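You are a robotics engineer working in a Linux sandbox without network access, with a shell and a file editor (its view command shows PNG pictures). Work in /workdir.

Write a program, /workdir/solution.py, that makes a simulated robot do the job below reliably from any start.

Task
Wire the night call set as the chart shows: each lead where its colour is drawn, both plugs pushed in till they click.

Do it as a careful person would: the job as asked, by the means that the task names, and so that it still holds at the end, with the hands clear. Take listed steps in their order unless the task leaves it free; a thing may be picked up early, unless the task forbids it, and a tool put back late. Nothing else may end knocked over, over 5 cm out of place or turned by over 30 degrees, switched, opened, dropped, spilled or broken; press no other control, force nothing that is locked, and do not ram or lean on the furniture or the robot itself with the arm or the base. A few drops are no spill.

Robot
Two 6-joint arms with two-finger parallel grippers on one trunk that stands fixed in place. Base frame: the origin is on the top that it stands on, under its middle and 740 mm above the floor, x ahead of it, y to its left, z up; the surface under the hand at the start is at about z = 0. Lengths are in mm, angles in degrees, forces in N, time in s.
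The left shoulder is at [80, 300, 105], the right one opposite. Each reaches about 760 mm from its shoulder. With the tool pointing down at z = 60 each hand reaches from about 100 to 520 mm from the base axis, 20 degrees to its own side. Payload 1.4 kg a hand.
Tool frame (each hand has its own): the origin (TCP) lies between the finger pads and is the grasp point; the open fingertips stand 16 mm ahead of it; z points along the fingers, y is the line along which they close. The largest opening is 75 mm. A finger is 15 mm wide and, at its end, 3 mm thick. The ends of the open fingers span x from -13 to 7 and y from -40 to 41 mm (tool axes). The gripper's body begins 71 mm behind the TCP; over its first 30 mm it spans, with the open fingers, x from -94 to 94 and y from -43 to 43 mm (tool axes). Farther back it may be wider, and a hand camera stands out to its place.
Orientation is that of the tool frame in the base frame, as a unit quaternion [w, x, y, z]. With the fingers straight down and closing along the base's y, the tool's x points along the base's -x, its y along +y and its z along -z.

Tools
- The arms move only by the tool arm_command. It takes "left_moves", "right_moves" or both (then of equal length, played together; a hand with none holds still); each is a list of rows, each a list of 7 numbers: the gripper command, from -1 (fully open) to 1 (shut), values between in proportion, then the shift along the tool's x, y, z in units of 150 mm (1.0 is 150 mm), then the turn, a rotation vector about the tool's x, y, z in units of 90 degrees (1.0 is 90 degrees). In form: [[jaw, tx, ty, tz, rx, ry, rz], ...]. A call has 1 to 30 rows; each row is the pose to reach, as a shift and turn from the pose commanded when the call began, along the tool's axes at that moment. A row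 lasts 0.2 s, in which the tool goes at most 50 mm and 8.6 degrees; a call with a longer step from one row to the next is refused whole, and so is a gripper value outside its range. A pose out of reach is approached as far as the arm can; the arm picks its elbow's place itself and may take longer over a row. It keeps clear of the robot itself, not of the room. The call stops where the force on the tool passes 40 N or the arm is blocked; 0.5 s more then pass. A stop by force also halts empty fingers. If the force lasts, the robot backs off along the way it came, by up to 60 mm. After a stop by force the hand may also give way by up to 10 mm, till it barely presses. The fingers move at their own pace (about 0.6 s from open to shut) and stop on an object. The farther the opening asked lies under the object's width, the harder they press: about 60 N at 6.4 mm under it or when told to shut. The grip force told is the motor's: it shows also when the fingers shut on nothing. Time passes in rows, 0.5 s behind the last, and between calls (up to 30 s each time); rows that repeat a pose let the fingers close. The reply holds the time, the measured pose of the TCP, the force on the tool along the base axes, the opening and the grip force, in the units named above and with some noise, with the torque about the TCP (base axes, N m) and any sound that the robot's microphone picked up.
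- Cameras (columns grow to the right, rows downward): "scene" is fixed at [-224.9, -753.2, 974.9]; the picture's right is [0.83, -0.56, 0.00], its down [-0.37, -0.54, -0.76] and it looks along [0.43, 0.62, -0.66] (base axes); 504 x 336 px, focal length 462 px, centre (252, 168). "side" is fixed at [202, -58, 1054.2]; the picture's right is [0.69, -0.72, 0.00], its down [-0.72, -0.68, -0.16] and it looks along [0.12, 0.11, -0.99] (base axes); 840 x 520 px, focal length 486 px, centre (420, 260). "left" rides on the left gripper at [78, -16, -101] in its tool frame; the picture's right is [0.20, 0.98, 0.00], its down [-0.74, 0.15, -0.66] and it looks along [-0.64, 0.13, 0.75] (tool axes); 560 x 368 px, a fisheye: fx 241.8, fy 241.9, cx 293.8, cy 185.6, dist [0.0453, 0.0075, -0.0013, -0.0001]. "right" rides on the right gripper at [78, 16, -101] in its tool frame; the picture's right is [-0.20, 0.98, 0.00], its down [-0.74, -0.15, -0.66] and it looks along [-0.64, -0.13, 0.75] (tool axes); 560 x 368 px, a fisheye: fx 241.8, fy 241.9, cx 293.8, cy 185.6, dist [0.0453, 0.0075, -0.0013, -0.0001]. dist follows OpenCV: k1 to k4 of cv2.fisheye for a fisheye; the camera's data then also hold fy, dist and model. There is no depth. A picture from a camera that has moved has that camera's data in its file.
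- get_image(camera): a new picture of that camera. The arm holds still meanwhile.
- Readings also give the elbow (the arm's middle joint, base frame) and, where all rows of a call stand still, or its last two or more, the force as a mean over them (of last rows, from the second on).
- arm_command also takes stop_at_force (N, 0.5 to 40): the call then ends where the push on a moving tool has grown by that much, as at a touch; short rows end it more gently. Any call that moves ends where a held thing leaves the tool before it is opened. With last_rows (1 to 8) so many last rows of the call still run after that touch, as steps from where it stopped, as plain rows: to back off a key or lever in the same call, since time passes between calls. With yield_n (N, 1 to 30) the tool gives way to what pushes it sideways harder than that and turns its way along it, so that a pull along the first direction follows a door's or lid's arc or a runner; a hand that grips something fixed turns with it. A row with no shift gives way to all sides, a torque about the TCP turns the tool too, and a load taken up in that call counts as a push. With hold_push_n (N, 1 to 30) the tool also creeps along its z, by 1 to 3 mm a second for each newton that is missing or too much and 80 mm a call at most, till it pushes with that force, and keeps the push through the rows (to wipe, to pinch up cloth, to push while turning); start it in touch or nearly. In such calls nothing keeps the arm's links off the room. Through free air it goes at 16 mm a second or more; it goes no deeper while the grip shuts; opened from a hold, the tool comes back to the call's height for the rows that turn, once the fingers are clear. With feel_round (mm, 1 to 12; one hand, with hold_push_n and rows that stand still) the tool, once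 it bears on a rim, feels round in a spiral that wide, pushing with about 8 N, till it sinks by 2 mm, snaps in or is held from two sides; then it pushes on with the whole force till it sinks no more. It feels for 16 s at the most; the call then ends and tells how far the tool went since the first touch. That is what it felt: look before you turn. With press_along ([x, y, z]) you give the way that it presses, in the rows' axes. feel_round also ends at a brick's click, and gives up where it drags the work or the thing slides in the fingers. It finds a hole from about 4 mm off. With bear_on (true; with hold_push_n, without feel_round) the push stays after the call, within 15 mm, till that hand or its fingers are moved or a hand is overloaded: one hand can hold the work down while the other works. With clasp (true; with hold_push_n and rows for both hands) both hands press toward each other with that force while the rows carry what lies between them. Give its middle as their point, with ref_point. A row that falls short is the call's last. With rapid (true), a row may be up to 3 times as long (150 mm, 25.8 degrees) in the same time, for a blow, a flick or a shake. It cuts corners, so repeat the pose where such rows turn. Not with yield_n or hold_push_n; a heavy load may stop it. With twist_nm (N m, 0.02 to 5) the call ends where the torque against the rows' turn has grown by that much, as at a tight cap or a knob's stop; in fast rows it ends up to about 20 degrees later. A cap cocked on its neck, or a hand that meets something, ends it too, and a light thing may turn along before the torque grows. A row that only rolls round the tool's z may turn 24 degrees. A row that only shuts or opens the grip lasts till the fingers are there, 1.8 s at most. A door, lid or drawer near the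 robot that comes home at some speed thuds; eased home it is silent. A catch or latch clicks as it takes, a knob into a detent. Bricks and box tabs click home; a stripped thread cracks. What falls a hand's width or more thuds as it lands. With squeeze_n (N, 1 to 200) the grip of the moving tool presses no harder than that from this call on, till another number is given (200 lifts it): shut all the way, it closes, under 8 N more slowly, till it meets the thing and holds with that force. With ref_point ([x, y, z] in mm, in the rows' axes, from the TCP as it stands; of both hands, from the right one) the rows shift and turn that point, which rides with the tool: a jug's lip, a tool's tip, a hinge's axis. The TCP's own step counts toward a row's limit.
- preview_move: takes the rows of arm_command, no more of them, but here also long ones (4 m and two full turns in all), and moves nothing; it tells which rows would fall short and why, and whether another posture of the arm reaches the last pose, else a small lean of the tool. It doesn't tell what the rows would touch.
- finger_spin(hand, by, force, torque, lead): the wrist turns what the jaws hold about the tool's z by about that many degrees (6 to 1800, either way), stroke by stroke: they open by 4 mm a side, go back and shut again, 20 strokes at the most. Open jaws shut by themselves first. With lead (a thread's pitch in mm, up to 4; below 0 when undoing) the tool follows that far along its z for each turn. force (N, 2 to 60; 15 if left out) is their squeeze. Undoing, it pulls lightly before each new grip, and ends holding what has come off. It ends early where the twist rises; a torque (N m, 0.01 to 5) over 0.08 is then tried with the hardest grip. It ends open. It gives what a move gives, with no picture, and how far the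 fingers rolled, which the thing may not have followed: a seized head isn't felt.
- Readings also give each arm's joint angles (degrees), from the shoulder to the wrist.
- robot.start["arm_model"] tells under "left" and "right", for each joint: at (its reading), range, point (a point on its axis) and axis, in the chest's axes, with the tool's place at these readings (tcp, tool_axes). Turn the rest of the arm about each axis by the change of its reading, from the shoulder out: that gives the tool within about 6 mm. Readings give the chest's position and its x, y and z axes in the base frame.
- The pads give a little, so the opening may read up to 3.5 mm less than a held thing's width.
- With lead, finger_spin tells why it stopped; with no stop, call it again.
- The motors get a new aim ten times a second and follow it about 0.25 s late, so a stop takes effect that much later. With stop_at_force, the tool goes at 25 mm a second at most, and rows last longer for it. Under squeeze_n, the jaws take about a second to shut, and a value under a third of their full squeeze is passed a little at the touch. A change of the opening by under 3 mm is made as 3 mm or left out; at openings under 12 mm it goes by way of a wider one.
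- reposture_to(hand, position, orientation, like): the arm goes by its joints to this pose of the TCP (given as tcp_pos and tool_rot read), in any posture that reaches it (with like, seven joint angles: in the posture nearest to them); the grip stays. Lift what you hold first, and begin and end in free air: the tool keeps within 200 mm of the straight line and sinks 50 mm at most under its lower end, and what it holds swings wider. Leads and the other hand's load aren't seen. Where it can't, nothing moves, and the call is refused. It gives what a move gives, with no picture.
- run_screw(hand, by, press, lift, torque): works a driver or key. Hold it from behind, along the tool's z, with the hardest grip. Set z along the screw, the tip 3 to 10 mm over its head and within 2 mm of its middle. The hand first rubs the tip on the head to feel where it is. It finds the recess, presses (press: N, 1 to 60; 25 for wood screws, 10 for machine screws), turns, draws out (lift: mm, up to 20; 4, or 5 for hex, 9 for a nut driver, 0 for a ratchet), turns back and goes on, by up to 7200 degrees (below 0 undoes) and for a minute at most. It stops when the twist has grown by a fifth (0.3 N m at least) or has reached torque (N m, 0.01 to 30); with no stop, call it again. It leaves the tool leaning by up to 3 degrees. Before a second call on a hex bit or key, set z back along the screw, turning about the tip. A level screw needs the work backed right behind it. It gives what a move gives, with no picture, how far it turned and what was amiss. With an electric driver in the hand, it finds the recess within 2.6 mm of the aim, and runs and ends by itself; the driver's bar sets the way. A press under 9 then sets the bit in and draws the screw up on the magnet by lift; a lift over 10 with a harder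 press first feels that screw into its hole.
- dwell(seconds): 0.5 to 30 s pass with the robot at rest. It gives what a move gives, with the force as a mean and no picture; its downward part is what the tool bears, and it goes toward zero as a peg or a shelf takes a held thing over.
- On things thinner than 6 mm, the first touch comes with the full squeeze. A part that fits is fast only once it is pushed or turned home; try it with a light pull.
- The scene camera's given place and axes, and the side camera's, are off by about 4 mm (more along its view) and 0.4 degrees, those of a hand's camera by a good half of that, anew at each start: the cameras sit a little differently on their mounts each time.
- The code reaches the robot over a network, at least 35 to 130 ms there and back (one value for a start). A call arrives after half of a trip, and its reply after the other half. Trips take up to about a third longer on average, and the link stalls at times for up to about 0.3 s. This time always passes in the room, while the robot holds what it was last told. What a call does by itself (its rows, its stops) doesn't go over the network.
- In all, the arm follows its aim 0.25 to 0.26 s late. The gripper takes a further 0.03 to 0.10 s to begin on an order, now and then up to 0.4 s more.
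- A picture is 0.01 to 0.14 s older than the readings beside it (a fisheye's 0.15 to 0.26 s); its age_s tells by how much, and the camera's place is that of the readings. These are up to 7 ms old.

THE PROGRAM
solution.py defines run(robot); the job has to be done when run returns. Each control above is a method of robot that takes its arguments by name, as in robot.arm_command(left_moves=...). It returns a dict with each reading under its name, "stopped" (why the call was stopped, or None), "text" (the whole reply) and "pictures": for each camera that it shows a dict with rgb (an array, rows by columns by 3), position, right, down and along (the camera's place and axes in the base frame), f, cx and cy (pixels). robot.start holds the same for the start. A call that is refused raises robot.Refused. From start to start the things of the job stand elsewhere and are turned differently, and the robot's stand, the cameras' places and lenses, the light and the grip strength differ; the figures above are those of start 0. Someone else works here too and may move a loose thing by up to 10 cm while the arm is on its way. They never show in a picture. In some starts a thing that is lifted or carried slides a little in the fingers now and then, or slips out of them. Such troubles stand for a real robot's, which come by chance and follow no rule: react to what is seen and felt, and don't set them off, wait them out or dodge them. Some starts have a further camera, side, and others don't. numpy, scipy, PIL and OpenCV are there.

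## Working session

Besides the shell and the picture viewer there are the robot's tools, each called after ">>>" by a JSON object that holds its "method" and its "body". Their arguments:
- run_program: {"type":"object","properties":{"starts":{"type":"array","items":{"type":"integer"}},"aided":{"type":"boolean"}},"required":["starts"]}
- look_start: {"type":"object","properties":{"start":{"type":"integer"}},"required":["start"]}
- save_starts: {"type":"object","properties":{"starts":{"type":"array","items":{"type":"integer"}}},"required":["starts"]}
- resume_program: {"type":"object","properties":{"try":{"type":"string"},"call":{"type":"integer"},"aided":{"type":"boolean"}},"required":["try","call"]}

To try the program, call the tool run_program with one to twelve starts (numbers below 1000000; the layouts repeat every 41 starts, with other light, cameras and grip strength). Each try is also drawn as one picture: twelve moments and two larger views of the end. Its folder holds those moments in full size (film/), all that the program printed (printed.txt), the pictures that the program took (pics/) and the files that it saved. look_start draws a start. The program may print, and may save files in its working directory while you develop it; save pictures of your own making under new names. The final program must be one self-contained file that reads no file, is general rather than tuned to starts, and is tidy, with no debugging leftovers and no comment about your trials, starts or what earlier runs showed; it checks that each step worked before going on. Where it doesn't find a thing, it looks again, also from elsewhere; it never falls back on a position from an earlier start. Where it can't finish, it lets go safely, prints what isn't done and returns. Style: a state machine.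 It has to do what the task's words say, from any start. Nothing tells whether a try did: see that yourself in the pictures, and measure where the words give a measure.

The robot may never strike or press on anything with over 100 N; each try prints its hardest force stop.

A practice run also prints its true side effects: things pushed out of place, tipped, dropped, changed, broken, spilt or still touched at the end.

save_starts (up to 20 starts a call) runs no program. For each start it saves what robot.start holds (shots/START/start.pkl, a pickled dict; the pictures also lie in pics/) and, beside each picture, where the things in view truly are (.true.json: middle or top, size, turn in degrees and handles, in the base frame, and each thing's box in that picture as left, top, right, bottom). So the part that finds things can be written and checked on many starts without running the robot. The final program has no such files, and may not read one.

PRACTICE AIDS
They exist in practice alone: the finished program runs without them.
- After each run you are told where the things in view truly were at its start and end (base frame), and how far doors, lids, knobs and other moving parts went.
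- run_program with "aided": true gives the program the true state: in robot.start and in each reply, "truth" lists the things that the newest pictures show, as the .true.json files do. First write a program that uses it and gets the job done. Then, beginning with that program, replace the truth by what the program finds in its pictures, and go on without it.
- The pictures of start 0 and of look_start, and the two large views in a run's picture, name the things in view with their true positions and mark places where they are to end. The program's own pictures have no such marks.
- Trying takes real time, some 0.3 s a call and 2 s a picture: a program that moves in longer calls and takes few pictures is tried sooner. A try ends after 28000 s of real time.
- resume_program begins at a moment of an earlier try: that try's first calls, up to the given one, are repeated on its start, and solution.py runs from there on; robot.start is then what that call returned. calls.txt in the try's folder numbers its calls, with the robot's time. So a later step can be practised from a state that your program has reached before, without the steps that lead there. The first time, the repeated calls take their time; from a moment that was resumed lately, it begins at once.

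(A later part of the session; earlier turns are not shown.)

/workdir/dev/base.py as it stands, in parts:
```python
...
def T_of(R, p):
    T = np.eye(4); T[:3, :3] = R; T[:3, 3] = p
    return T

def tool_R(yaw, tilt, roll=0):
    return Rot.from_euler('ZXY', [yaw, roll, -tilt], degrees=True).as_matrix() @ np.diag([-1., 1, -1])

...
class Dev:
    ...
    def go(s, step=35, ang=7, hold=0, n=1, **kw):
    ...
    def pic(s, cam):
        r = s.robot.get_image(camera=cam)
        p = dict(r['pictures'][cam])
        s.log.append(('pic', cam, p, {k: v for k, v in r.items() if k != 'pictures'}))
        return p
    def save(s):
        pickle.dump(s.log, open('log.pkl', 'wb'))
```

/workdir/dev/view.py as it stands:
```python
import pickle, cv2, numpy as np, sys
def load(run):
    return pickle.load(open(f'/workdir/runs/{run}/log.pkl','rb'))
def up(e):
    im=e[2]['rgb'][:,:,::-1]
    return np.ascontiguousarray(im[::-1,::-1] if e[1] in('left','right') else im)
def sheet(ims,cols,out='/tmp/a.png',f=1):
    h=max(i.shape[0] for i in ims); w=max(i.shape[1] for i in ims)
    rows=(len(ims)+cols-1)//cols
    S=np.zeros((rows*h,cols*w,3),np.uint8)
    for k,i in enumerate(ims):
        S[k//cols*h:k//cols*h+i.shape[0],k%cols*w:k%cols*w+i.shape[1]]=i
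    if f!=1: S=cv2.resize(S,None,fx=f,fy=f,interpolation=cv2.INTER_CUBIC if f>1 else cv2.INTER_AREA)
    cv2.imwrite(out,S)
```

View /tmp/a.png

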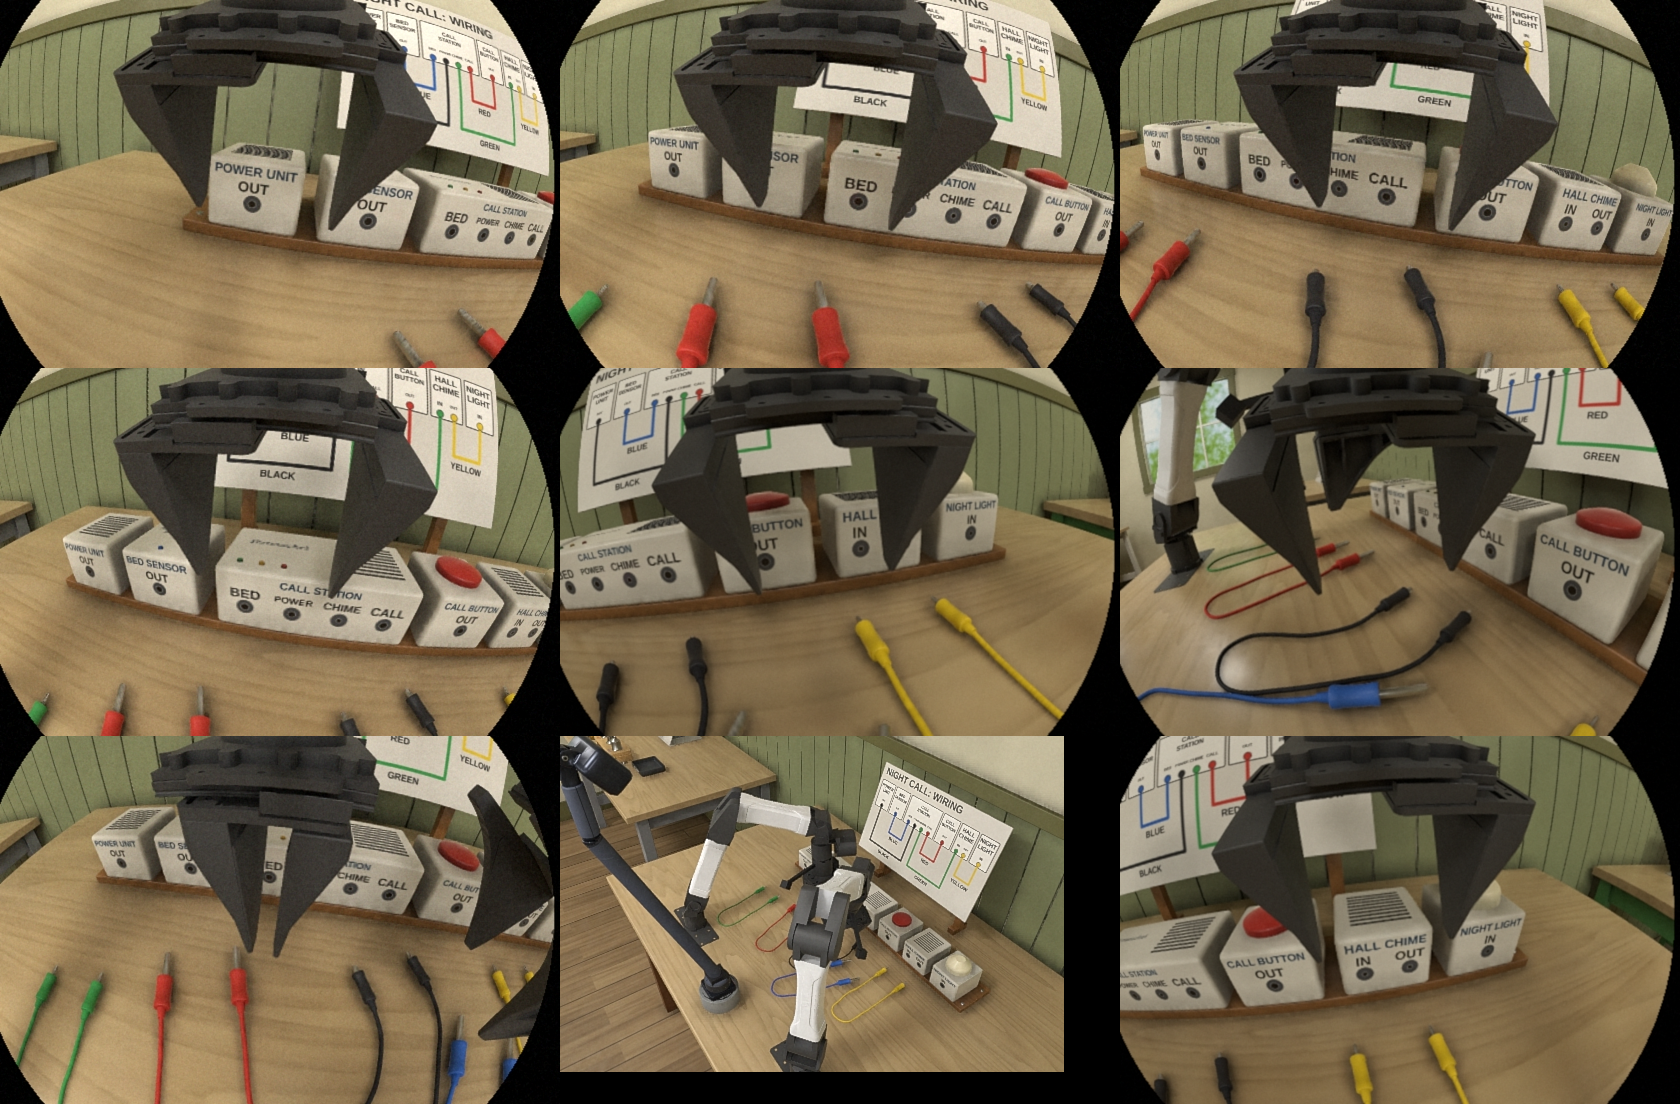

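```bash
cd /workdir/dev; cat > geo.py <<'EOF'
import numpy as np, cv2
from scipy.spatial.transform import Rotation as Rot
np.set_printoptions(precision=2, suppress=True, linewidth=200)
K=np.array([241.8,241.9,293.8,185.6]); DIST=np.array([0.0453,0.0075,-0.0013,-0.0001])
def proj(P,K=K,d=DIST):
    r=np.hypot(P[...,0],P[...,1])+1e-12; th=np.arctan2(r,P[...,2]); t2=th*th
    td=th*(1+t2*(d[0]+t2*(d[1]+t2*(d[2]+t2*d[3]))))
    return np.stack([K[0]*td*P[...,0]/r+K[2],K[1]*td*P[...,1]/r+K[3]],-1)
def unproj(uv,K=K,d=DIST):
    x=(uv[...,0]-K[2])/K[0]; y=(uv[...,1]-K[3])/K[1]; td=np.hypot(x,y)+1e-12; th=td.copy()
    for _ in range(12):
        t2=th*th; th=td/(1+t2*(d[0]+t2*(d[1]+t2*(d[2]+t2*d[3]))))
    s=np.sin(th)/td
    return np.stack([x*s,y*s,np.cos(th)],-1)
def camT(p):
    R=np.stack([p['right'],p['down'],p['along']],1); u,_,v=np.linalg.svd(R)
    T=np.eye(4); T[:3,:3]=u@v; T[:3,3]=p['position']; return T
def inv(T):
    I=np.eye(4); I[:3,:3]=T[:3,:3].T; I[:3,3]=-T[:3,:3].T@T[:3,3]; return I
def ap(T,P): return np.asarray(P,float)@T[:3,:3].T+T[:3,3]
def expT(x):
    T=np.eye(4); T[:3,:3]=Rot.from_rotvec(x[3:6],degrees=True).as_matrix(); T[:3,3]=x[:3]; return T
def logT(T): return np.r_[T[:3,3],Rot.from_matrix(T[:3,:3]).as_rotvec(degrees=True)]
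def read_T(r,h):
    q=r[h+'_tool_rot']; T=np.eye(4); T[:3,:3]=Rot.from_quat([q[1],q[2],q[3],q[0]]).as_matrix(); T[:3,3]=r[h+'_tcp_pos']; return T
def warp(im,T,P):
    uv=proj(ap(inv(T),P)).astype(np.float32)
    return cv2.remap(im,uv[...,0],uv[...,1],cv2.INTER_CUBIC)
EOF
python3 -c "
from view import *; from geo import *
import pickle
for h in ('left','right'):
    X=[]
    for i in range(30):
        s=pickle.load(open(f'../shots/{i}/start.pkl','rb'))
        X.append(logT(inv(read_T(s,h))@camT(s['pictures'][h])))
    print(h,np.round(np.mean(X,0),3),np.std(X,0))
    G=np.array([pickle.load(open(f'../shots/{i}/start.pkl','rb'))['pictures'][h]['rgb'].astype(float).mean(2) for i in range(30)])
    np.save(f'/tmp/G{h}.npy',G)
G=np.load('/tmp/Gleft.npy'); G2=np.load('/tmp/Gright.npy')
f=lambda g:cv2.cvtColor(np.clip(g*2,0,255).astype(np.uint8)[::-1,::-1],cv2.COLOR_GRAY2BGR)
L=[e for e in load('003_start0') if e[0]=='pic']
z=lambda im,x,y,w,h:cv2.resize(im[y:y+h,x:x+w],(560,368),interpolation=cv2.INTER_CUBIC)
sheet([f(G.mean(0)),f(G2.mean(0)),z(up(L[1]),200,130,140,92),z(up(L[3]),260,140,210,138),z(up(L[-3]),160,30,210,138),z(up(L[-2]),160,100,210,138)],3)
"

```

```text
left [ 78.99 -16.17 -99.55 -34.34 -27.98  74.67] [0.17 0.2  0.18 0.08 0.11 0.06]
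right [  79.55   17.07 -101.21  -29.52  -36.27   96.8 ] [0.21 0.21 0.17 0.07 0.11 0.06]
```

View /tmp/a.png

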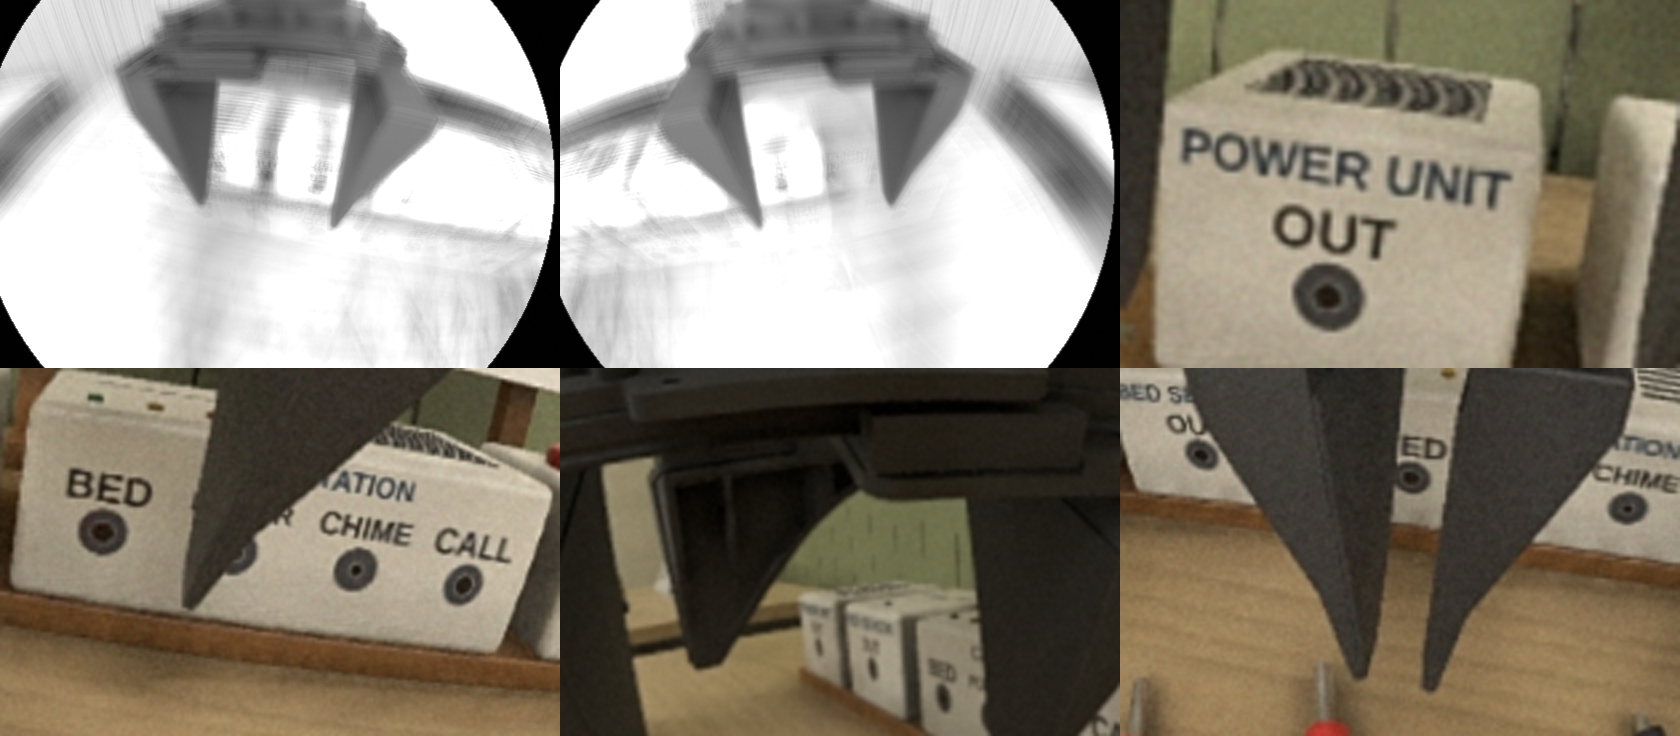

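```bash
cd /workdir/dev; cat > masks.py <<'EOF'
import numpy as np, cv2
def open_mask(h):
    G=np.load(f'/workdir/dev/G{h}.npy')
    m=(G<85).astype(np.uint8)
    n,l=cv2.connectedComponents(cv2.morphologyEx(m,cv2.MORPH_OPEN,np.ones((3,3))))
    keep=np.isin(l,[l[350,280],l[0,0],l[0,-1],l[-1,0],l[-1,-1]])&(m>0)
    return cv2.dilate(keep.astype(np.uint8),np.ones((15,15)))==0
EOF
python3 -c "
import numpy as np
for h in ('left','right'): np.save(f'G{h}.npy',np.percentile(np.load(f'/tmp/G{h}.npy'),75,axis=0))"
cat > sfm.py <<'EOF'
from view import *; from geo import *; from masks import *
from scipy.optimize import least_squares
from scipy.sparse import lil_matrix
log=load('003_start0'); P=[]; last=None
for e in log:
    if e[0]=='go': last=e[3]
    elif e[1] in('left','right'): P.append(dict(h=e[1],rgb=e[2]['rgb'],T=camT(e[2]),r=last))
P=P[:18]
for p in P[:3]+P[9:12]: print(p['h'],logT(inv(read_T(p['r'],p['h']))@p['T']))
M={h:open_mask(h) for h in('left','right')}
sift=cv2.SIFT_create(contrastThreshold=0.012,enable_precise_upscale=True)
for p in P:
    g=cv2.cvtColor(p['rgb'],cv2.COLOR_RGB2GRAY)
    kp,d=sift.detectAndCompute(g,M[p['h']].astype(np.uint8)*255)
    p['uv']=np.array([k.pt for k in kp]); p['d']=np.sqrt(d/d.sum(1,keepdims=True)); p['ray']=unproj(p['uv'])
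par={}
def find(a):
    while par.setdefault(a,a)!=a: a=par[a]
    return a
bf=cv2.BFMatcher()
for i in range(len(P)):
  for j in range(i):
    a,b=P[i],P[j]
    if np.linalg.norm(a['T'][:3,3]-b['T'][:3,3])>260: continue
    m=[x for x,y in bf.knnMatch(a['d'],b['d'],k=2) if x.distance<0.8*y.distance]
    if len(m)<15: continue
    ia=np.array([x.queryIdx for x in m]); ib=np.array([x.trainIdx for x in m])
    ra,rb=a['ray'][ia],b['ray'][ib]
    E,inl=cv2.findEssentialMat(ra[:,:2]/ra[:,2:],rb[:,:2]/rb[:,2:],np.eye(3),cv2.RANSAC,0.9999,0.004)
    if inl is None or inl.sum()<15: continue
    for x,y in zip(ia[inl[:,0]>0],ib[inl[:,0]>0]): par[find((i,x))]=find((j,y))
tr={}
for k in list(par): tr.setdefault(find(k),[]).append(k)
tr=[t for t in tr.values() if len(set(i for i,_ in t))==len(t)]
def tri(t,Ts):
    A=np.zeros((3,3));b=np.zeros(3)
    for i,k in t:
        d=Ts[i][:3,:3]@P[i]['ray'][k]; Q=np.eye(3)-np.outer(d,d); A+=Q; b+=Q@Ts[i][:3,3]
    return np.linalg.solve(A,b)
Ts=[p['T'] for p in P]; T0=Ts
for it,thr in enumerate([25,4,1.5,1.0]):
    X=[];obs=[]
    for t in tr:
        if it<2 and len(t)<3: continue
        x=tri(t,Ts); e=[np.linalg.norm(proj(ap(inv(Ts[i]),x))-P[i]['uv'][k]) for i,k in t]
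        if max(e)<thr and np.abs(x).max()<1200:
            obs+=[(i,len(X),*P[i]['uv'][k]) for i,k in t]; X.append(x)
    X=np.array(X);obs=np.array(obs);ci=obs[:,0].astype(int);pi=obs[:,1].astype(int);n=len(P)
    import scipy.sparse as sp, scipy.sparse.linalg as spl
    def res(c,X):
        TT=np.array([inv(T0[i]@expT(c[i])) for i in range(n)])
        return proj(np.einsum('nij,nj->ni',TT[ci,:3,:3],X[pi])+TT[ci,:3,3])-obs[:,2:]
    c=np.array([logT(inv(T0[i])@Ts[i]) for i in range(n)])
    pw=np.array([1/15]*3+[1/15]*3)
    for k in range(12):
        r=res(c,X); w=1/np.sqrt(1+(r**2).sum(1)/max(0.4,np.median(np.abs(r))*3)**2)
        rows=np.arange(2*len(r)); J=sp.csr_matrix((2*len(r),6*n+X.size))
        for a in range(6):
            dc=np.zeros(6);dc[a]=1e-4; J=J+sp.csr_matrix((((res(c+dc,X)-r)/1e-4*w[:,None]).ravel(),(rows,np.repeat(ci*6+a,2))),J.shape)
        for a in range(3):
            dx=np.zeros(3);dx[a]=1e-4; J=J+sp.csr_matrix((((res(c,X+dx)-r)/1e-4*w[:,None]).ravel(),(rows,np.repeat(6*n+pi*3+a,2))),J.shape)
        D=np.r_[np.tile(pw**2,n),np.full(X.size,1e-5)]
        g=J.T@(r*w[:,None]).ravel(); g[:6*n]+=(c*pw**2).ravel()
        dx=-spl.spsolve((J.T@J+sp.diags(D)).tocsc(),g); c=c+dx[:6*n].reshape(n,6); X=X+dx[6*n:].reshape(-1,3)
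    Ts=[T0[i]@expT(c[i]) for i in range(n)]
    print(it,len(X),len(obs),np.median(np.abs(res(c,X))),np.bincount(ci))
for p,T in zip(P,Ts): p['Tt']=T; print(p['h'],T[:3,3]-p['T'][:3,3],Rot.from_matrix(T[:3,:3]@p['T'][:3,:3].T).as_rotvec(degrees=True))
pickle.dump((P,X),open('sfm.pkl','wb'))
im=np.full((900,1500,3),255,np.uint8)
for x in X:
    cv2.circle(im,(int(500-x[1]*1.2),int(1000-x[0]*1.2)),1,(0,0,0),-1)
    cv2.circle(im,(int(1000+(x[0]-300)*1.2),int(800-x[2]*1.2)),1,(255,0,0),-1)
cv2.imwrite('/tmp/a.png',im)
EOF
time python3 sfm.py
```

```text
left [ 79.07 -16.36 -99.47 -34.44 -27.87  74.64]
left [ 78.77 -16.66 -99.55 -34.42 -27.82  74.62]
left [ 79.01 -16.1  -99.48 -34.36 -27.88  74.75]
right [  79.5    17.07 -101.37  -29.46  -36.16   96.85]
right [  79.49   17.07 -101.34  -29.44  -36.12   96.88]
right [  79.     17.17 -101.37  -29.43  -36.19   96.87]
0 233 853 0.09542348417478763 [44 64 68 77 50 59 69 59 21 30 40 49 40 38 36 42 46 21]
1 214 789 0.09478163239104731 [39 58 62 69 48 56 65 56 19 29 37 45 36 34 32 39 44 21]
2 718 1765 0.07298797413191949 [ 86 100 123 134 105 130 121 123  73  67  80 114  90  80 102  87  92  58]
3 695 1693 0.06924387442056457 [ 81  94 114 127  96 126 119 117  72  64  76 109  89  77 100  84  90  58]
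left [0.5  0.97 1.33] [ 0.23 -1.89 -1.52]
left [-0.9   2.36  2.44] [ 0.01 -1.57 -1.4 ]
left [-2.1   0.96  2.9 ] [-0.12 -1.43 -1.33]
left [-2.79 -0.5   1.85] [-0.16 -1.36 -1.23]
left [-3.54 -1.02  0.41] [-0.22 -1.27 -1.21]
left [-4.05 -2.33  0.25] [-0.32 -1.28 -1.63]
left [-2.36 -1.5   1.36] [-0.18 -1.3  -1.6 ]
left [-0.79  0.11  1.17] [-0.01 -1.57 -1.58]
left [ 0.95  1.49 -0.75] [ 0.09 -1.75 -1.56]
right [-0.69  2.39  1.  ] [-0.71  1.84 -0.52]
right [ 0.21 -0.78  0.32] [-1.28  1.71 -0.63]
right [ 1.43 -1.94 -1.38] [-1.72  1.44 -0.51]
right [ 3.29 -2.59 -2.54] [-2.08  1.16 -0.57]
right [ 4.65 -2.85 -4.64] [-2.35  0.86 -0.67]
right [ 2.18  0.39 -2.3 ] [-2.14  0.91 -0.39]
right [ 2.17  0.77 -2.12] [-1.93  1.37 -0.29]
right [ 1.22  1.5  -0.41] [-1.46  1.62 -0.35]
right [0.63 2.56 1.1 ] [-0.85  1.86 -0.45]
real	0m10.632s
user	0m11.460s
sys	0m0.180s
```

View /tmp/a.png

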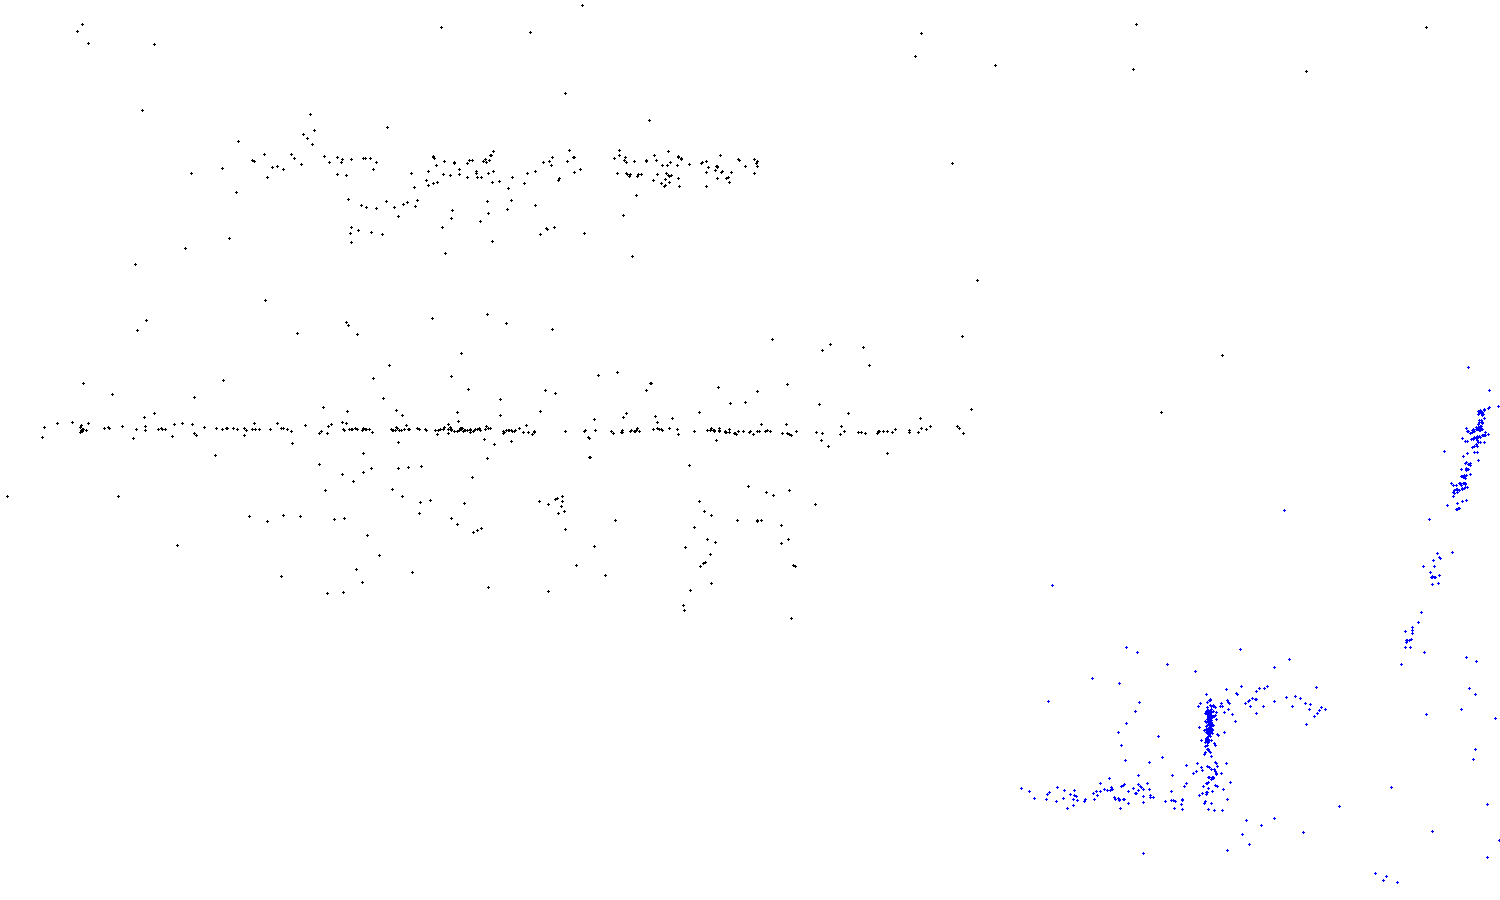

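```bash
cd /workdir/dev; cat > ortho.py <<'EOF'
from view import *; from geo import *; from masks import *
P,X=pickle.load(open('sfm.pkl','rb'))
def plane(X):
    for t in (5,2,1,.7,.7):
        c=X.mean(0); n=np.linalg.svd(X-c)[2][2]; d=(X-c)@n; X=X[np.abs(d-np.median(d))<t]
    return c,n,len(X)
F=X[(np.abs(X[:,0]-475)<6)&(X[:,2]>15)&(X[:,2]<80)]
c,n,k=plane(F); print(c,np.round(n,4),k)
Tb=X[(X[:,2]<10)&(X[:,0]<455)]; print(plane(Tb))
M={h:open_mask(h) for h in('left','right')}
def mosaic(G,nrm):
    acc=0;ws=0
    for p in P:
        T=p['Tt']; im=p['rgb'].astype(np.float32); 
        w=warp(M[p['h']].astype(np.float32),T,G)>0.99
        v=G-T[:3,3]; d=np.linalg.norm(v,axis=-1); w=w*(np.abs(v@nrm)/d**2*150)**6
        acc=acc+warp(im,T,G)*w[...,None]; ws=ws+w
    return (acc/(ws[...,None]+1e-12)).clip(0,255).astype(np.uint8)[...,::-1]
s=4
yy,zz=np.meshgrid(np.arange(400,-400,-1/s),np.arange(110,-10,-1/s))
G=np.stack([c[0]-(n[1]*(yy-c[1]))/n[0],yy,zz],-1)
A=mosaic(G,n).copy()
for y in range(-400,400,20): cv2.line(A,((400-y)*s,0),((400-y)*s,12),(0,0,255)); cv2.putText(A,str(y),((400-y)*s-10,26),0,0.4,(0,0,255))
for z in range(0,110,10):
  for x0 in (0,1600): cv2.line(A,(x0,(110-z)*s),(x0+12,(110-z)*s),(0,0,255)); cv2.putText(A,str(z),(x0+14,(110-z)*s+4),0,0.4,(0,0,255))
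sheet([A[:,:1600],A[:,1600:]],1)
EOF
python3 ortho.py
```

```text
[474.73 -12.06  64.  ] [-1.  0.  0.] 116
(array([374.68, -49.27,   2.95]), array([-0.08, -0.  , -1.  ]), 10)
```

View /tmp/a.png

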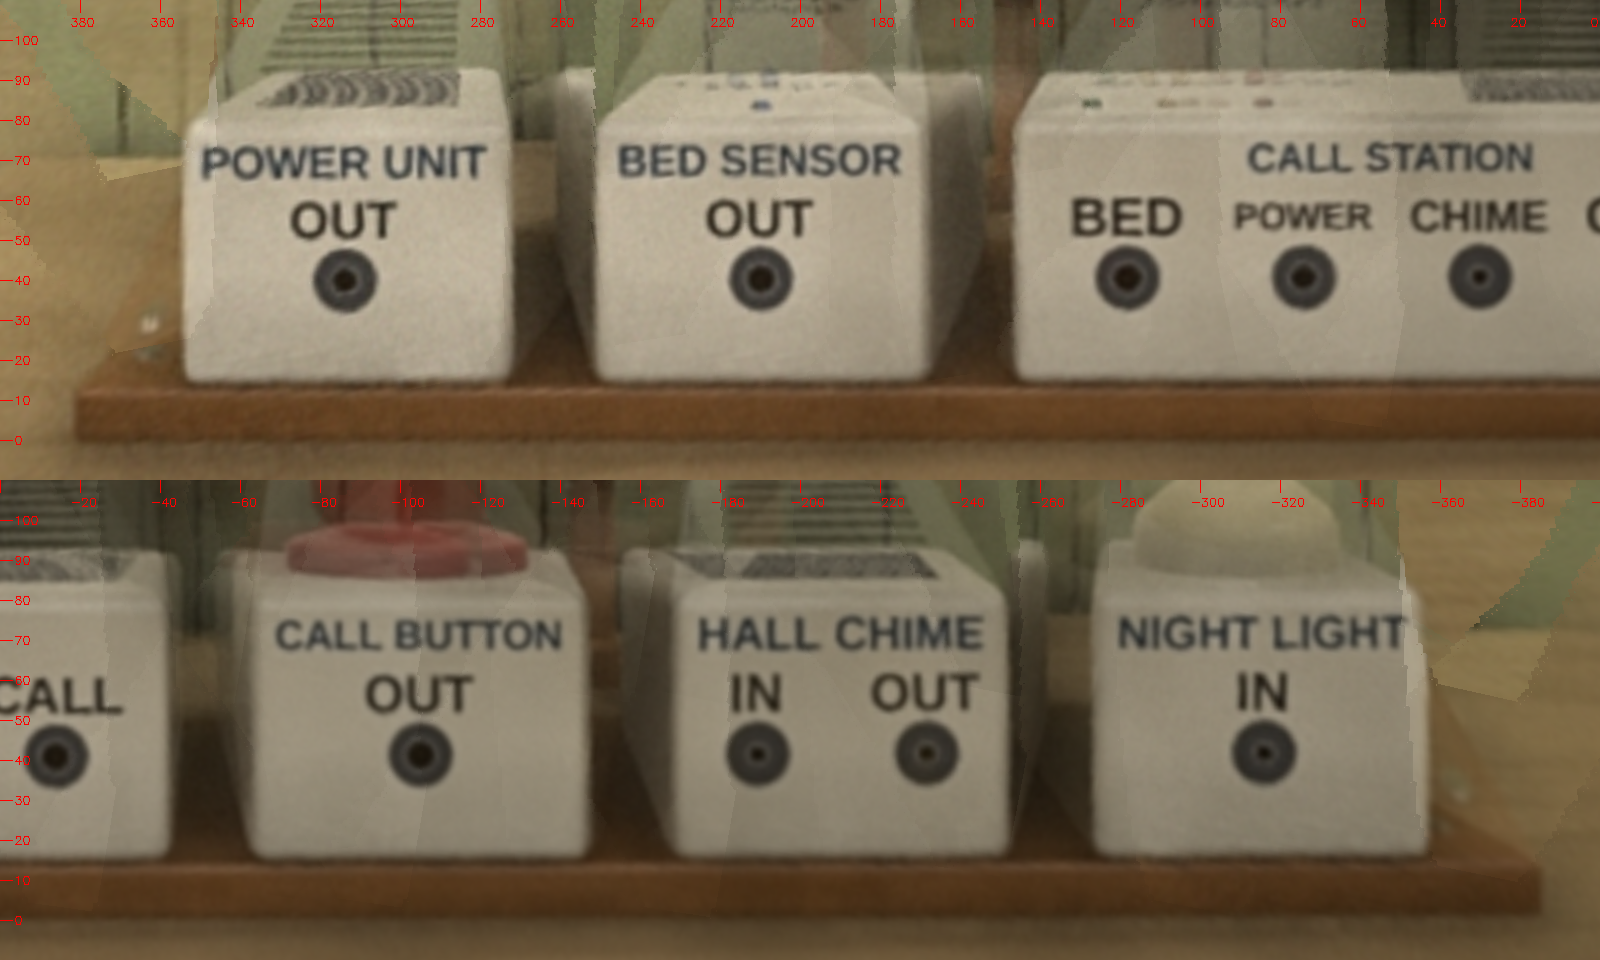

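```bash
cd /workdir/dev; cat > kin.py <<'EOF'
from geo import *
J=[0,1,3,4,5,6]
class Kin:
    def __init__(s,m,chest=(0,0,105)):
        s.at=np.array(m['at'])[J]; s.pt=np.array(m['point'])[J]+chest; s.ax=np.array(m['axis'])[J]; s.ax/=np.linalg.norm(s.ax,axis=1)[:,None]
        u,_,v=np.linalg.svd(np.array(m['tool_axes']).T); s.T0=np.eye(4); s.T0[:3,:3]=u@v; s.T0[:3,3]=np.array(m['tcp'])+chest
        s.rng=np.array(m['range'])[J]
    def fk(s,q,jac=False):
        T=np.eye(4); A=[];Pp=[]
        for a,p,d in zip(s.ax,s.pt,np.radians(q-s.at)):
            A.append(T[:3,:3]@a); Pp.append(ap(T,p))
            E=np.eye(4); E[:3,:3]=cv2.Rodrigues(a*d)[0]; E[:3,3]=p-E[:3,:3]@p; T=T@E
        T=T@s.T0
        if not jac: return T
        A=np.array(A); return T,np.vstack([np.cross(A,T[:3,3]-np.array(Pp)).T*np.pi/180,A.T])
    def ik(s,G,q):
        q=np.array(q,float)
        for _ in range(30):
            T,Jm=s.fk(q,True); e=np.r_[G[:3,3]-T[:3,3],Rot.from_matrix(G[:3,:3]@T[:3,:3].T).as_rotvec(degrees=True)]
            d=np.linalg.solve(Jm,e); q+=d*min(1,20/np.abs(d).max())
            if np.abs(d).max()<1e-4: break
        return q
EOF
python3 -c "
from view import *; from kin import *
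s=pickle.load(open('../shots/0/start.pkl','rb'))
k={h:Kin(s['arm_model'][h]) for h in('left','right')}
ql={h:k[h].at for h in k}
for e in load('003_start0'):
    if e[0]!='go': continue
    for h,G in e[1].items():
        q=np.array(e[3][h+'_joint angles'])[J]; M=read_T(e[3],h)
        qm=k[h].ik(M,q); qc=k[h].ik(G,q)
        print(h[0],'fk-read',logT(inv(M)@k[h].fk(q)),'dq',np.round(q-ql[h]),'read-cmd',qm-qc); ql[h]=q
"

```

```text
l fk-read [ 0.26 -0.02  0.32 -0.01  0.14  0.1 ] dq [ -0. -31.  41. -40.   0.  -0.] read-cmd [ 0.29  0.66 -0.6   0.5  -0.41  0.39]
r fk-read [ 0.33  0.31  0.21 -0.04  0.14 -0.03] dq [ -0. -32.  42. -41.   0.  -0.] read-cmd [ 0.36  0.96 -0.97  0.58 -0.18  0.29]
l fk-read [ 0.08  0.17  0.29 -0.08 -0.03 -0.09] dq [ -0.   5.   4. -10.   0.   0.] read-cmd [ 0.21 -0.47 -0.72  0.92 -0.48  0.22]
l fk-read [ 0.01  0.12  0.44 -0.08  0.05 -0.14] dq [15.  2. -1. -0.  7. 13.] read-cmd [-0.35 -0.55  0.81 -0.3  -0.57 -0.44]
l fk-read [ 0.2  -0.01  0.24 -0.05  0.04  0.05] dq [14.  7. -8.  3.  6. 12.] read-cmd [-0.2  -0.64  1.07 -0.79 -0.44 -0.14]
l fk-read [ 0.13  0.12  0.15 -0.14  0.06 -0.01] dq [ 11.  10. -13.   6.   5.  10.] read-cmd [-0.26 -0.94  1.09 -0.67 -0.49 -0.24]
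l fk-read [-0.27  0.25  0.03 -0.07  0.05  0.03] dq [  8.  13. -19.   9.   3.   8.] read-cmd [-0.3  -1.08  1.06 -0.49 -0.48 -0.18]
l fk-read [ 0.49 -0.2   0.25 -0.04  0.14 -0.02] dq [ -6.  11. -33.  28.  -8.  -3.] read-cmd [ 0.22 -0.66  0.16  0.01  0.57  0.43]
l fk-read [-0.07  0.16  0.09 -0.04 -0.05  0.01] dq [-11. -17.  28. -13.  -3. -10.] read-cmd [0.36 0.59 0.03 0.18 0.55 0.7 ]
l fk-read [-0.21  0.06  0.26 -0.02 -0.07  0.07] dq [-14. -10.  13.  -5.  -4. -14.] read-cmd [ 0.21  0.49 -0.22  0.57  0.49  0.52]
l fk-read [ 0.02  0.11 -0.05 -0.04  0.02  0.03] dq [-16.  -3.   4.  -2.  -5. -15.] read-cmd [ 0.2   0.65 -0.32  0.45  0.56  0.34]
r fk-read [ 0.16  0.06 -0.06  0.   -0.    0.06] dq [-0.  5.  4. -9.  0.  0.] read-cmd [ 0.3  -0.34 -1.07  0.93 -0.21  0.24]
r fk-read [-0.12  0.32 -0.09 -0.03  0.    0.04] dq [15.  3. -1.  0.  8. 13.] read-cmd [-0.1  -0.29  0.36 -0.14 -0.21 -0.28]
r fk-read [-0.53  0.54 -0.13  0.01 -0.05  0.1 ] dq [13.  6. -8.  3.  6. 12.] read-cmd [-0.32 -0.68  0.55 -0.23 -0.44 -0.49]
r fk-read [ 0.19  0.38 -0.18  0.03  0.04  0.05] dq [ 11.  10. -12.   5.   5.  10.] read-cmd [-0.28 -0.91  1.1  -0.52 -0.43 -0.48]
r fk-read [ 0.35 -0.01 -0.19 -0.03  0.01  0.01] dq [  8.  13. -18.   9.   3.   8.] read-cmd [-0.34 -1.15  1.43 -0.59 -0.45 -0.44]
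r fk-read [0.12 0.21 0.16 0.06 0.06 0.01] dq [ -6.  10. -32.  27.  -8.  -3.] read-cmd [ 0.24 -1.32  2.01 -1.33  0.4   0.45]
r fk-read [0.24 0.63 0.14 0.   0.03 0.1 ] dq [-11. -16.  26. -11.  -3. -10.] read-cmd [ 0.4   0.78 -0.34  0.19  0.5   0.61]
r fk-read [-0.12  0.35 -0.41 -0.02 -0.11  0.02] dq [-14. -10.  13.  -5.  -4. -14.] read-cmd [ 0.17  0.96 -0.68  0.41  0.4   0.48]
r fk-read [-0.08  0.14  0.1   0.01  0.05  0.01] dq [-16.  -3.   4.  -2.  -5. -15.] read-cmd [ 0.18  1.17 -0.85  0.23  0.48  0.56]
l fk-read [-0.12  0.27  0.1  -0.02  0.03 -0.11] dq [ 30.  15. -13.  17.  -0.  30.] read-cmd [-0.16 -0.62  0.63 -0.44  0.39 -0.16]
r fk-read [ 0.01  0.    0.02  0.01 -0.1   0.03] dq [ 36.  -1.  11. -13. -20. -40.] read-cmd [-0.35 -0.71  0.98  0.    0.55  0.39]
```

```bash
cd /workdir; cat > dev/e2.py <<'EOF'
def run(robot):
    d = Dev(robot)
    P = lambda x, y, z, yaw, tilt: T_of(tool_R(yaw, tilt), [x, y, z])
    d.jaw = {'left': 0.9, 'right': 0.9}
    d.go(left=P(380, 300, 110, 0, 25), right=P(380, -300, 110, 0, 25))
    for h, s in (('left', 1), ('right', -1)):
        for k, y in enumerate((370, 310, 260, 200, 150, 90, 40, -20, -70)):
            d.go(**{h: P(435, s * y, 42, s * (8 if k % 2 else -8), 25)}, hold=1); d.pic(h)
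        for k, y in enumerate((-60, 30, 120, 210, 300)):
            d.go(**{h: P(400, s * y, 100 if k % 2 else 60, s * (10 if k % 2 else -10), 10)}, hold=1); d.pic(h)
        d.go(**{h: P(380, s * 300, 110, 0, 25)})
    d.jaw = {'left': 0.9, 'right': -1}
    d.go(left=P(330, 90, 100, 0, 0), right=P(330, -110, 110, 70, 40), hold=1)
    d.go(right=P(350, -10, 85, 90, 50), hold=1)
    d.pic('right'); d.pic('left')
    d.go(left=P(330, 70, 90, 0, 25), hold=1)
    d.pic('right')
    d.go(right=P(330, -110, 110, 70, 40))
    d.go(right=P(380, -300, 110, 0, 25), left=P(420, 200, 45, 0, 25))
    for dz in (1, 2, 3, 4, 6, 8, 10, 8, 6, 4, 2, 0):
        d.go(left=P(420, 200, 45 + dz, 0, 25))
    for dy in (1, 2, 3, 4, 6, 8, 6, 4, 2, 0):
        d.go(left=P(420, 200 + dy, 45, 0, 25))
    d.r = robot.dwell(seconds=3); print(d.r['left_tcp_pos'])
    d.save()
EOF
cat dev/base.py dev/e2.py > solution.py
```

```text
(no output)
```

>>> {"method": "run_program", "body": {"starts": [0]}}

```text
start 0: the program ran to its end; ended at 80 s after 90 calls; force stops 0; side effects: none; picture: runs/004_start0/film.png
truly, at the start (base frame, mm): black lead middle [285.0, -25.0, 2.0]; black plug middle [380.0, 11.0, 6.0], turned -68.0 degrees; black plug middle [406.0, -52.0, 6.0], turned -68.0 degrees; blue lead middle [197.0, -76.0, 3.0]; blue plug middle [325.0, -81.0, 8.0], turned -108.0 degrees; blue plug middle [304.0, -146.0, 8.0], turned -108.0 degrees; red lead middle [243.0, 119.0, 3.0]; red plug middle [348.0, 191.0, 8.0], turned -71.0 degrees; red plug middle [370.0, 126.0, 8.0], turned -71.0 degrees; green lead middle [196.0, 273.0, 2.0]; green plug middle [303.0, 326.0, 6.0], turned -80.0 degrees; green plug middle [315.0, 259.0, 6.0], turned -80.0 degrees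; yellow lead middle [287.0, -212.0, 2.0]; yellow plug middle [401.0, -171.0, 6.0], turned -87.0 degrees; yellow plug middle [404.0, -239.0, 6.0], turned -87.0 degrees
truly, at the end (base frame, mm): black lead middle [285.0, -25.0, 2.0]; black plug middle [380.0, 11.0, 6.0], turned -68.0 degrees; black plug middle [406.0, -52.0, 6.0], turned -68.0 degrees; blue lead middle [197.0, -76.0, 3.0]; blue plug middle [325.0, -81.0, 8.0], turned -108.0 degrees; blue plug middle [304.0, -146.0, 8.0], turned -108.0 degrees; red lead middle [243.0, 119.0, 3.0]; red plug middle [348.0, 191.0, 8.0], turned -71.0 degrees; red plug middle [370.0, 126.0, 8.0], turned -71.0 degrees; green lead middle [196.0, 273.0, 2.0]; green plug middle [303.0, 326.0, 6.0], turned -80.0 degrees; green plug middle [315.0, 259.0, 6.0], turned -80.0 degrees; yellow lead middle [287.0, -212.0, 2.0]; yellow plug middle [401.0, -171.0, 6.0], turned -87.0 degrees; yellow plug middle [404.0, -239.0, 6.0], turned -87.0 degrees
None pics [] dt 3.4
left cmd [420. 200.  46.] err [-0.8 -1.4  2.7] [ 0.22 -0.18  0.05] F [-1.3, -0.1, 1.5] w 4.2 None pics [] dt 1.0
left cmd [420. 200.  47.] err [-0.8 -1.3  1.7] [ 0.22 -0.18  0.05] F [-1.3, -1.2, 0.5] w 4.2 None pics [] dt 1.0
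left cmd [420. 200.  48.] err [-0.8 -1.3  0.7] [ 0.22 -0.18  0.05] F [-1.5, -0.5, 0.7] w 4.2 None pics [] dt 0.9
left cmd [420. 200.  49.] err [-0.8 -1.3 -0.3] [ 0.22 -0.18  0.05] F [-1.2, -0.6, -0.1] w 4.2 None pics [] dt 1.2
left cmd [420. 200.  51.] err [-1.  -1.3 -2.3] [ 0.22 -0.18  0.05] F [-0.8, 0.0, -1.3] w 4.2 None pics [] dt 1.0
left cmd [420. 200.  53.] err [-2.  -0.8 -4.1] [0.22 0.04 0.05] F [-2.1, 0.1, -2.3] w 4.2 None pics [] dt 1.0
left cmd [420. 200.  55.] err [-1.6 -0.1 -4.7] [0.22 0.18 0.05] F [-2.1, -0.6, -3.1] w 4.2 None pics [] dt 1.0
left cmd [420. 200.  53.] err [-1.6 -0.1 -2.8] [0.22 0.18 0.05] F [-1.3, -0.9, -1.2] w 4.2 None pics [] dt 1.0
left cmd [420. 200.  51.] err [-1.5 -0.2 -0.8] [0.22 0.18 0.05] F [-1.2, 0.4, -0.7] w 4.2 None pics [] dt 1.1
left cmd [420. 200.  49.] err [-0.9 -0.5  1.4] [ 0.34 -0.07  0.07] F [-1.9, -0.3, 0.8] w 4.2 None pics [] dt 1.1
left cmd [420. 200.  47.] err [ 0.6 -1.2  3.9] [ 0.11 -0.41  0.02] F [-0.6, -0.5, 0.8] w 4.2 None pics [] dt 1.2
left cmd [420. 200.  45.] err [ 0.6 -1.   4.7] [ 0.11 -0.54  0.02] F [0.4, -1.2, 2.1] w 4.2 None pics [] dt 0.9
left cmd [420. 201.  45.] err [ 0.8 -1.7  4.2] [ 0.11 -0.54  0.02] F [0.2, -1.5, 2.5] w 4.2 None pics [] dt 1.0
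left cmd [420. 202.  45.] err [ 0.6 -1.5  3.5] [ 0.22 -0.41  0.05] F [0.4, -1.4, 1.5] w 4.2 None pics [] dt 0.9
left cmd [420. 203.  45.] err [ 0.6 -0.6  2.7] [ 0.22 -0.41  0.05] F [-0.8, -0.5, 1.3] w 4.2 None pics [] dt 0.9
left cmd [420. 204.  45.] err [ 0.8 -1.1  2.7] [ 0.22 -0.29  0.05] F [-0.5, -1.6, 0.8] w 4.2 None pics [] dt 0.9
left cmd [420. 206.  45.] err [ 1.1 -1.4  2.7] [ 0.11 -0.29  0.02] F [0.5, -1.2, 1.4] w 4.2 None pics [] dt 1.0
left cmd [420. 208.  45.] err [ 1.2 -1.2  2.1] [ 0.22 -0.07  0.05] F [-1.4, -0.9, 0.2] w 4.2 None pics [] dt 1.1
left cmd [420. 206.  45.] err [1.  0.4 2.2] [ 0.14 -0.18 -0.09] F [0.9, -0.9, 1.3] w 4.2 None pics [] dt 0.9
left cmd [420. 204.  45.] err [0.7 1.3 2.2] [ 0.16 -0.18 -0.2 ] F [-0.9, 0.8, 0.1] w 4.2 None pics [] dt 0.9
left cmd [420. 202.  45.] err [0.6 2.8 2.1] [ 0.14 -0.18 -0.09] F [1.1, 0.6, 0.7] w 4.2 None pics [] dt 1.0
left cmd [420. 200.  45.] err [-0.2  2.1  2.1] [ 0.05 -0.18 -0.22] F [-0.6, 1.3, 0.4] w 4.2 None pics [] dt 1.1
[419.8, 202.1, 47.1]
```

```bash
cd /workdir/dev; python3 -c "
from view import *
L=[e for e in load('004_start0') if e[0]=='pic']
print(len(L))
b=lambda im:(255*(im/255.)**0.6).astype(np.uint8)
z=lambda im,x,y,w,h:cv2.resize(im[y:y+h,x:x+w],(560,368),interpolation=cv2.INTER_CUBIC)
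sheet([up(L[1]),up(L[5]),up(L[20]),b(up(L[-3])),b(up(L[-2])),b(up(L[-1]))],3)
"

```

```text
31
```

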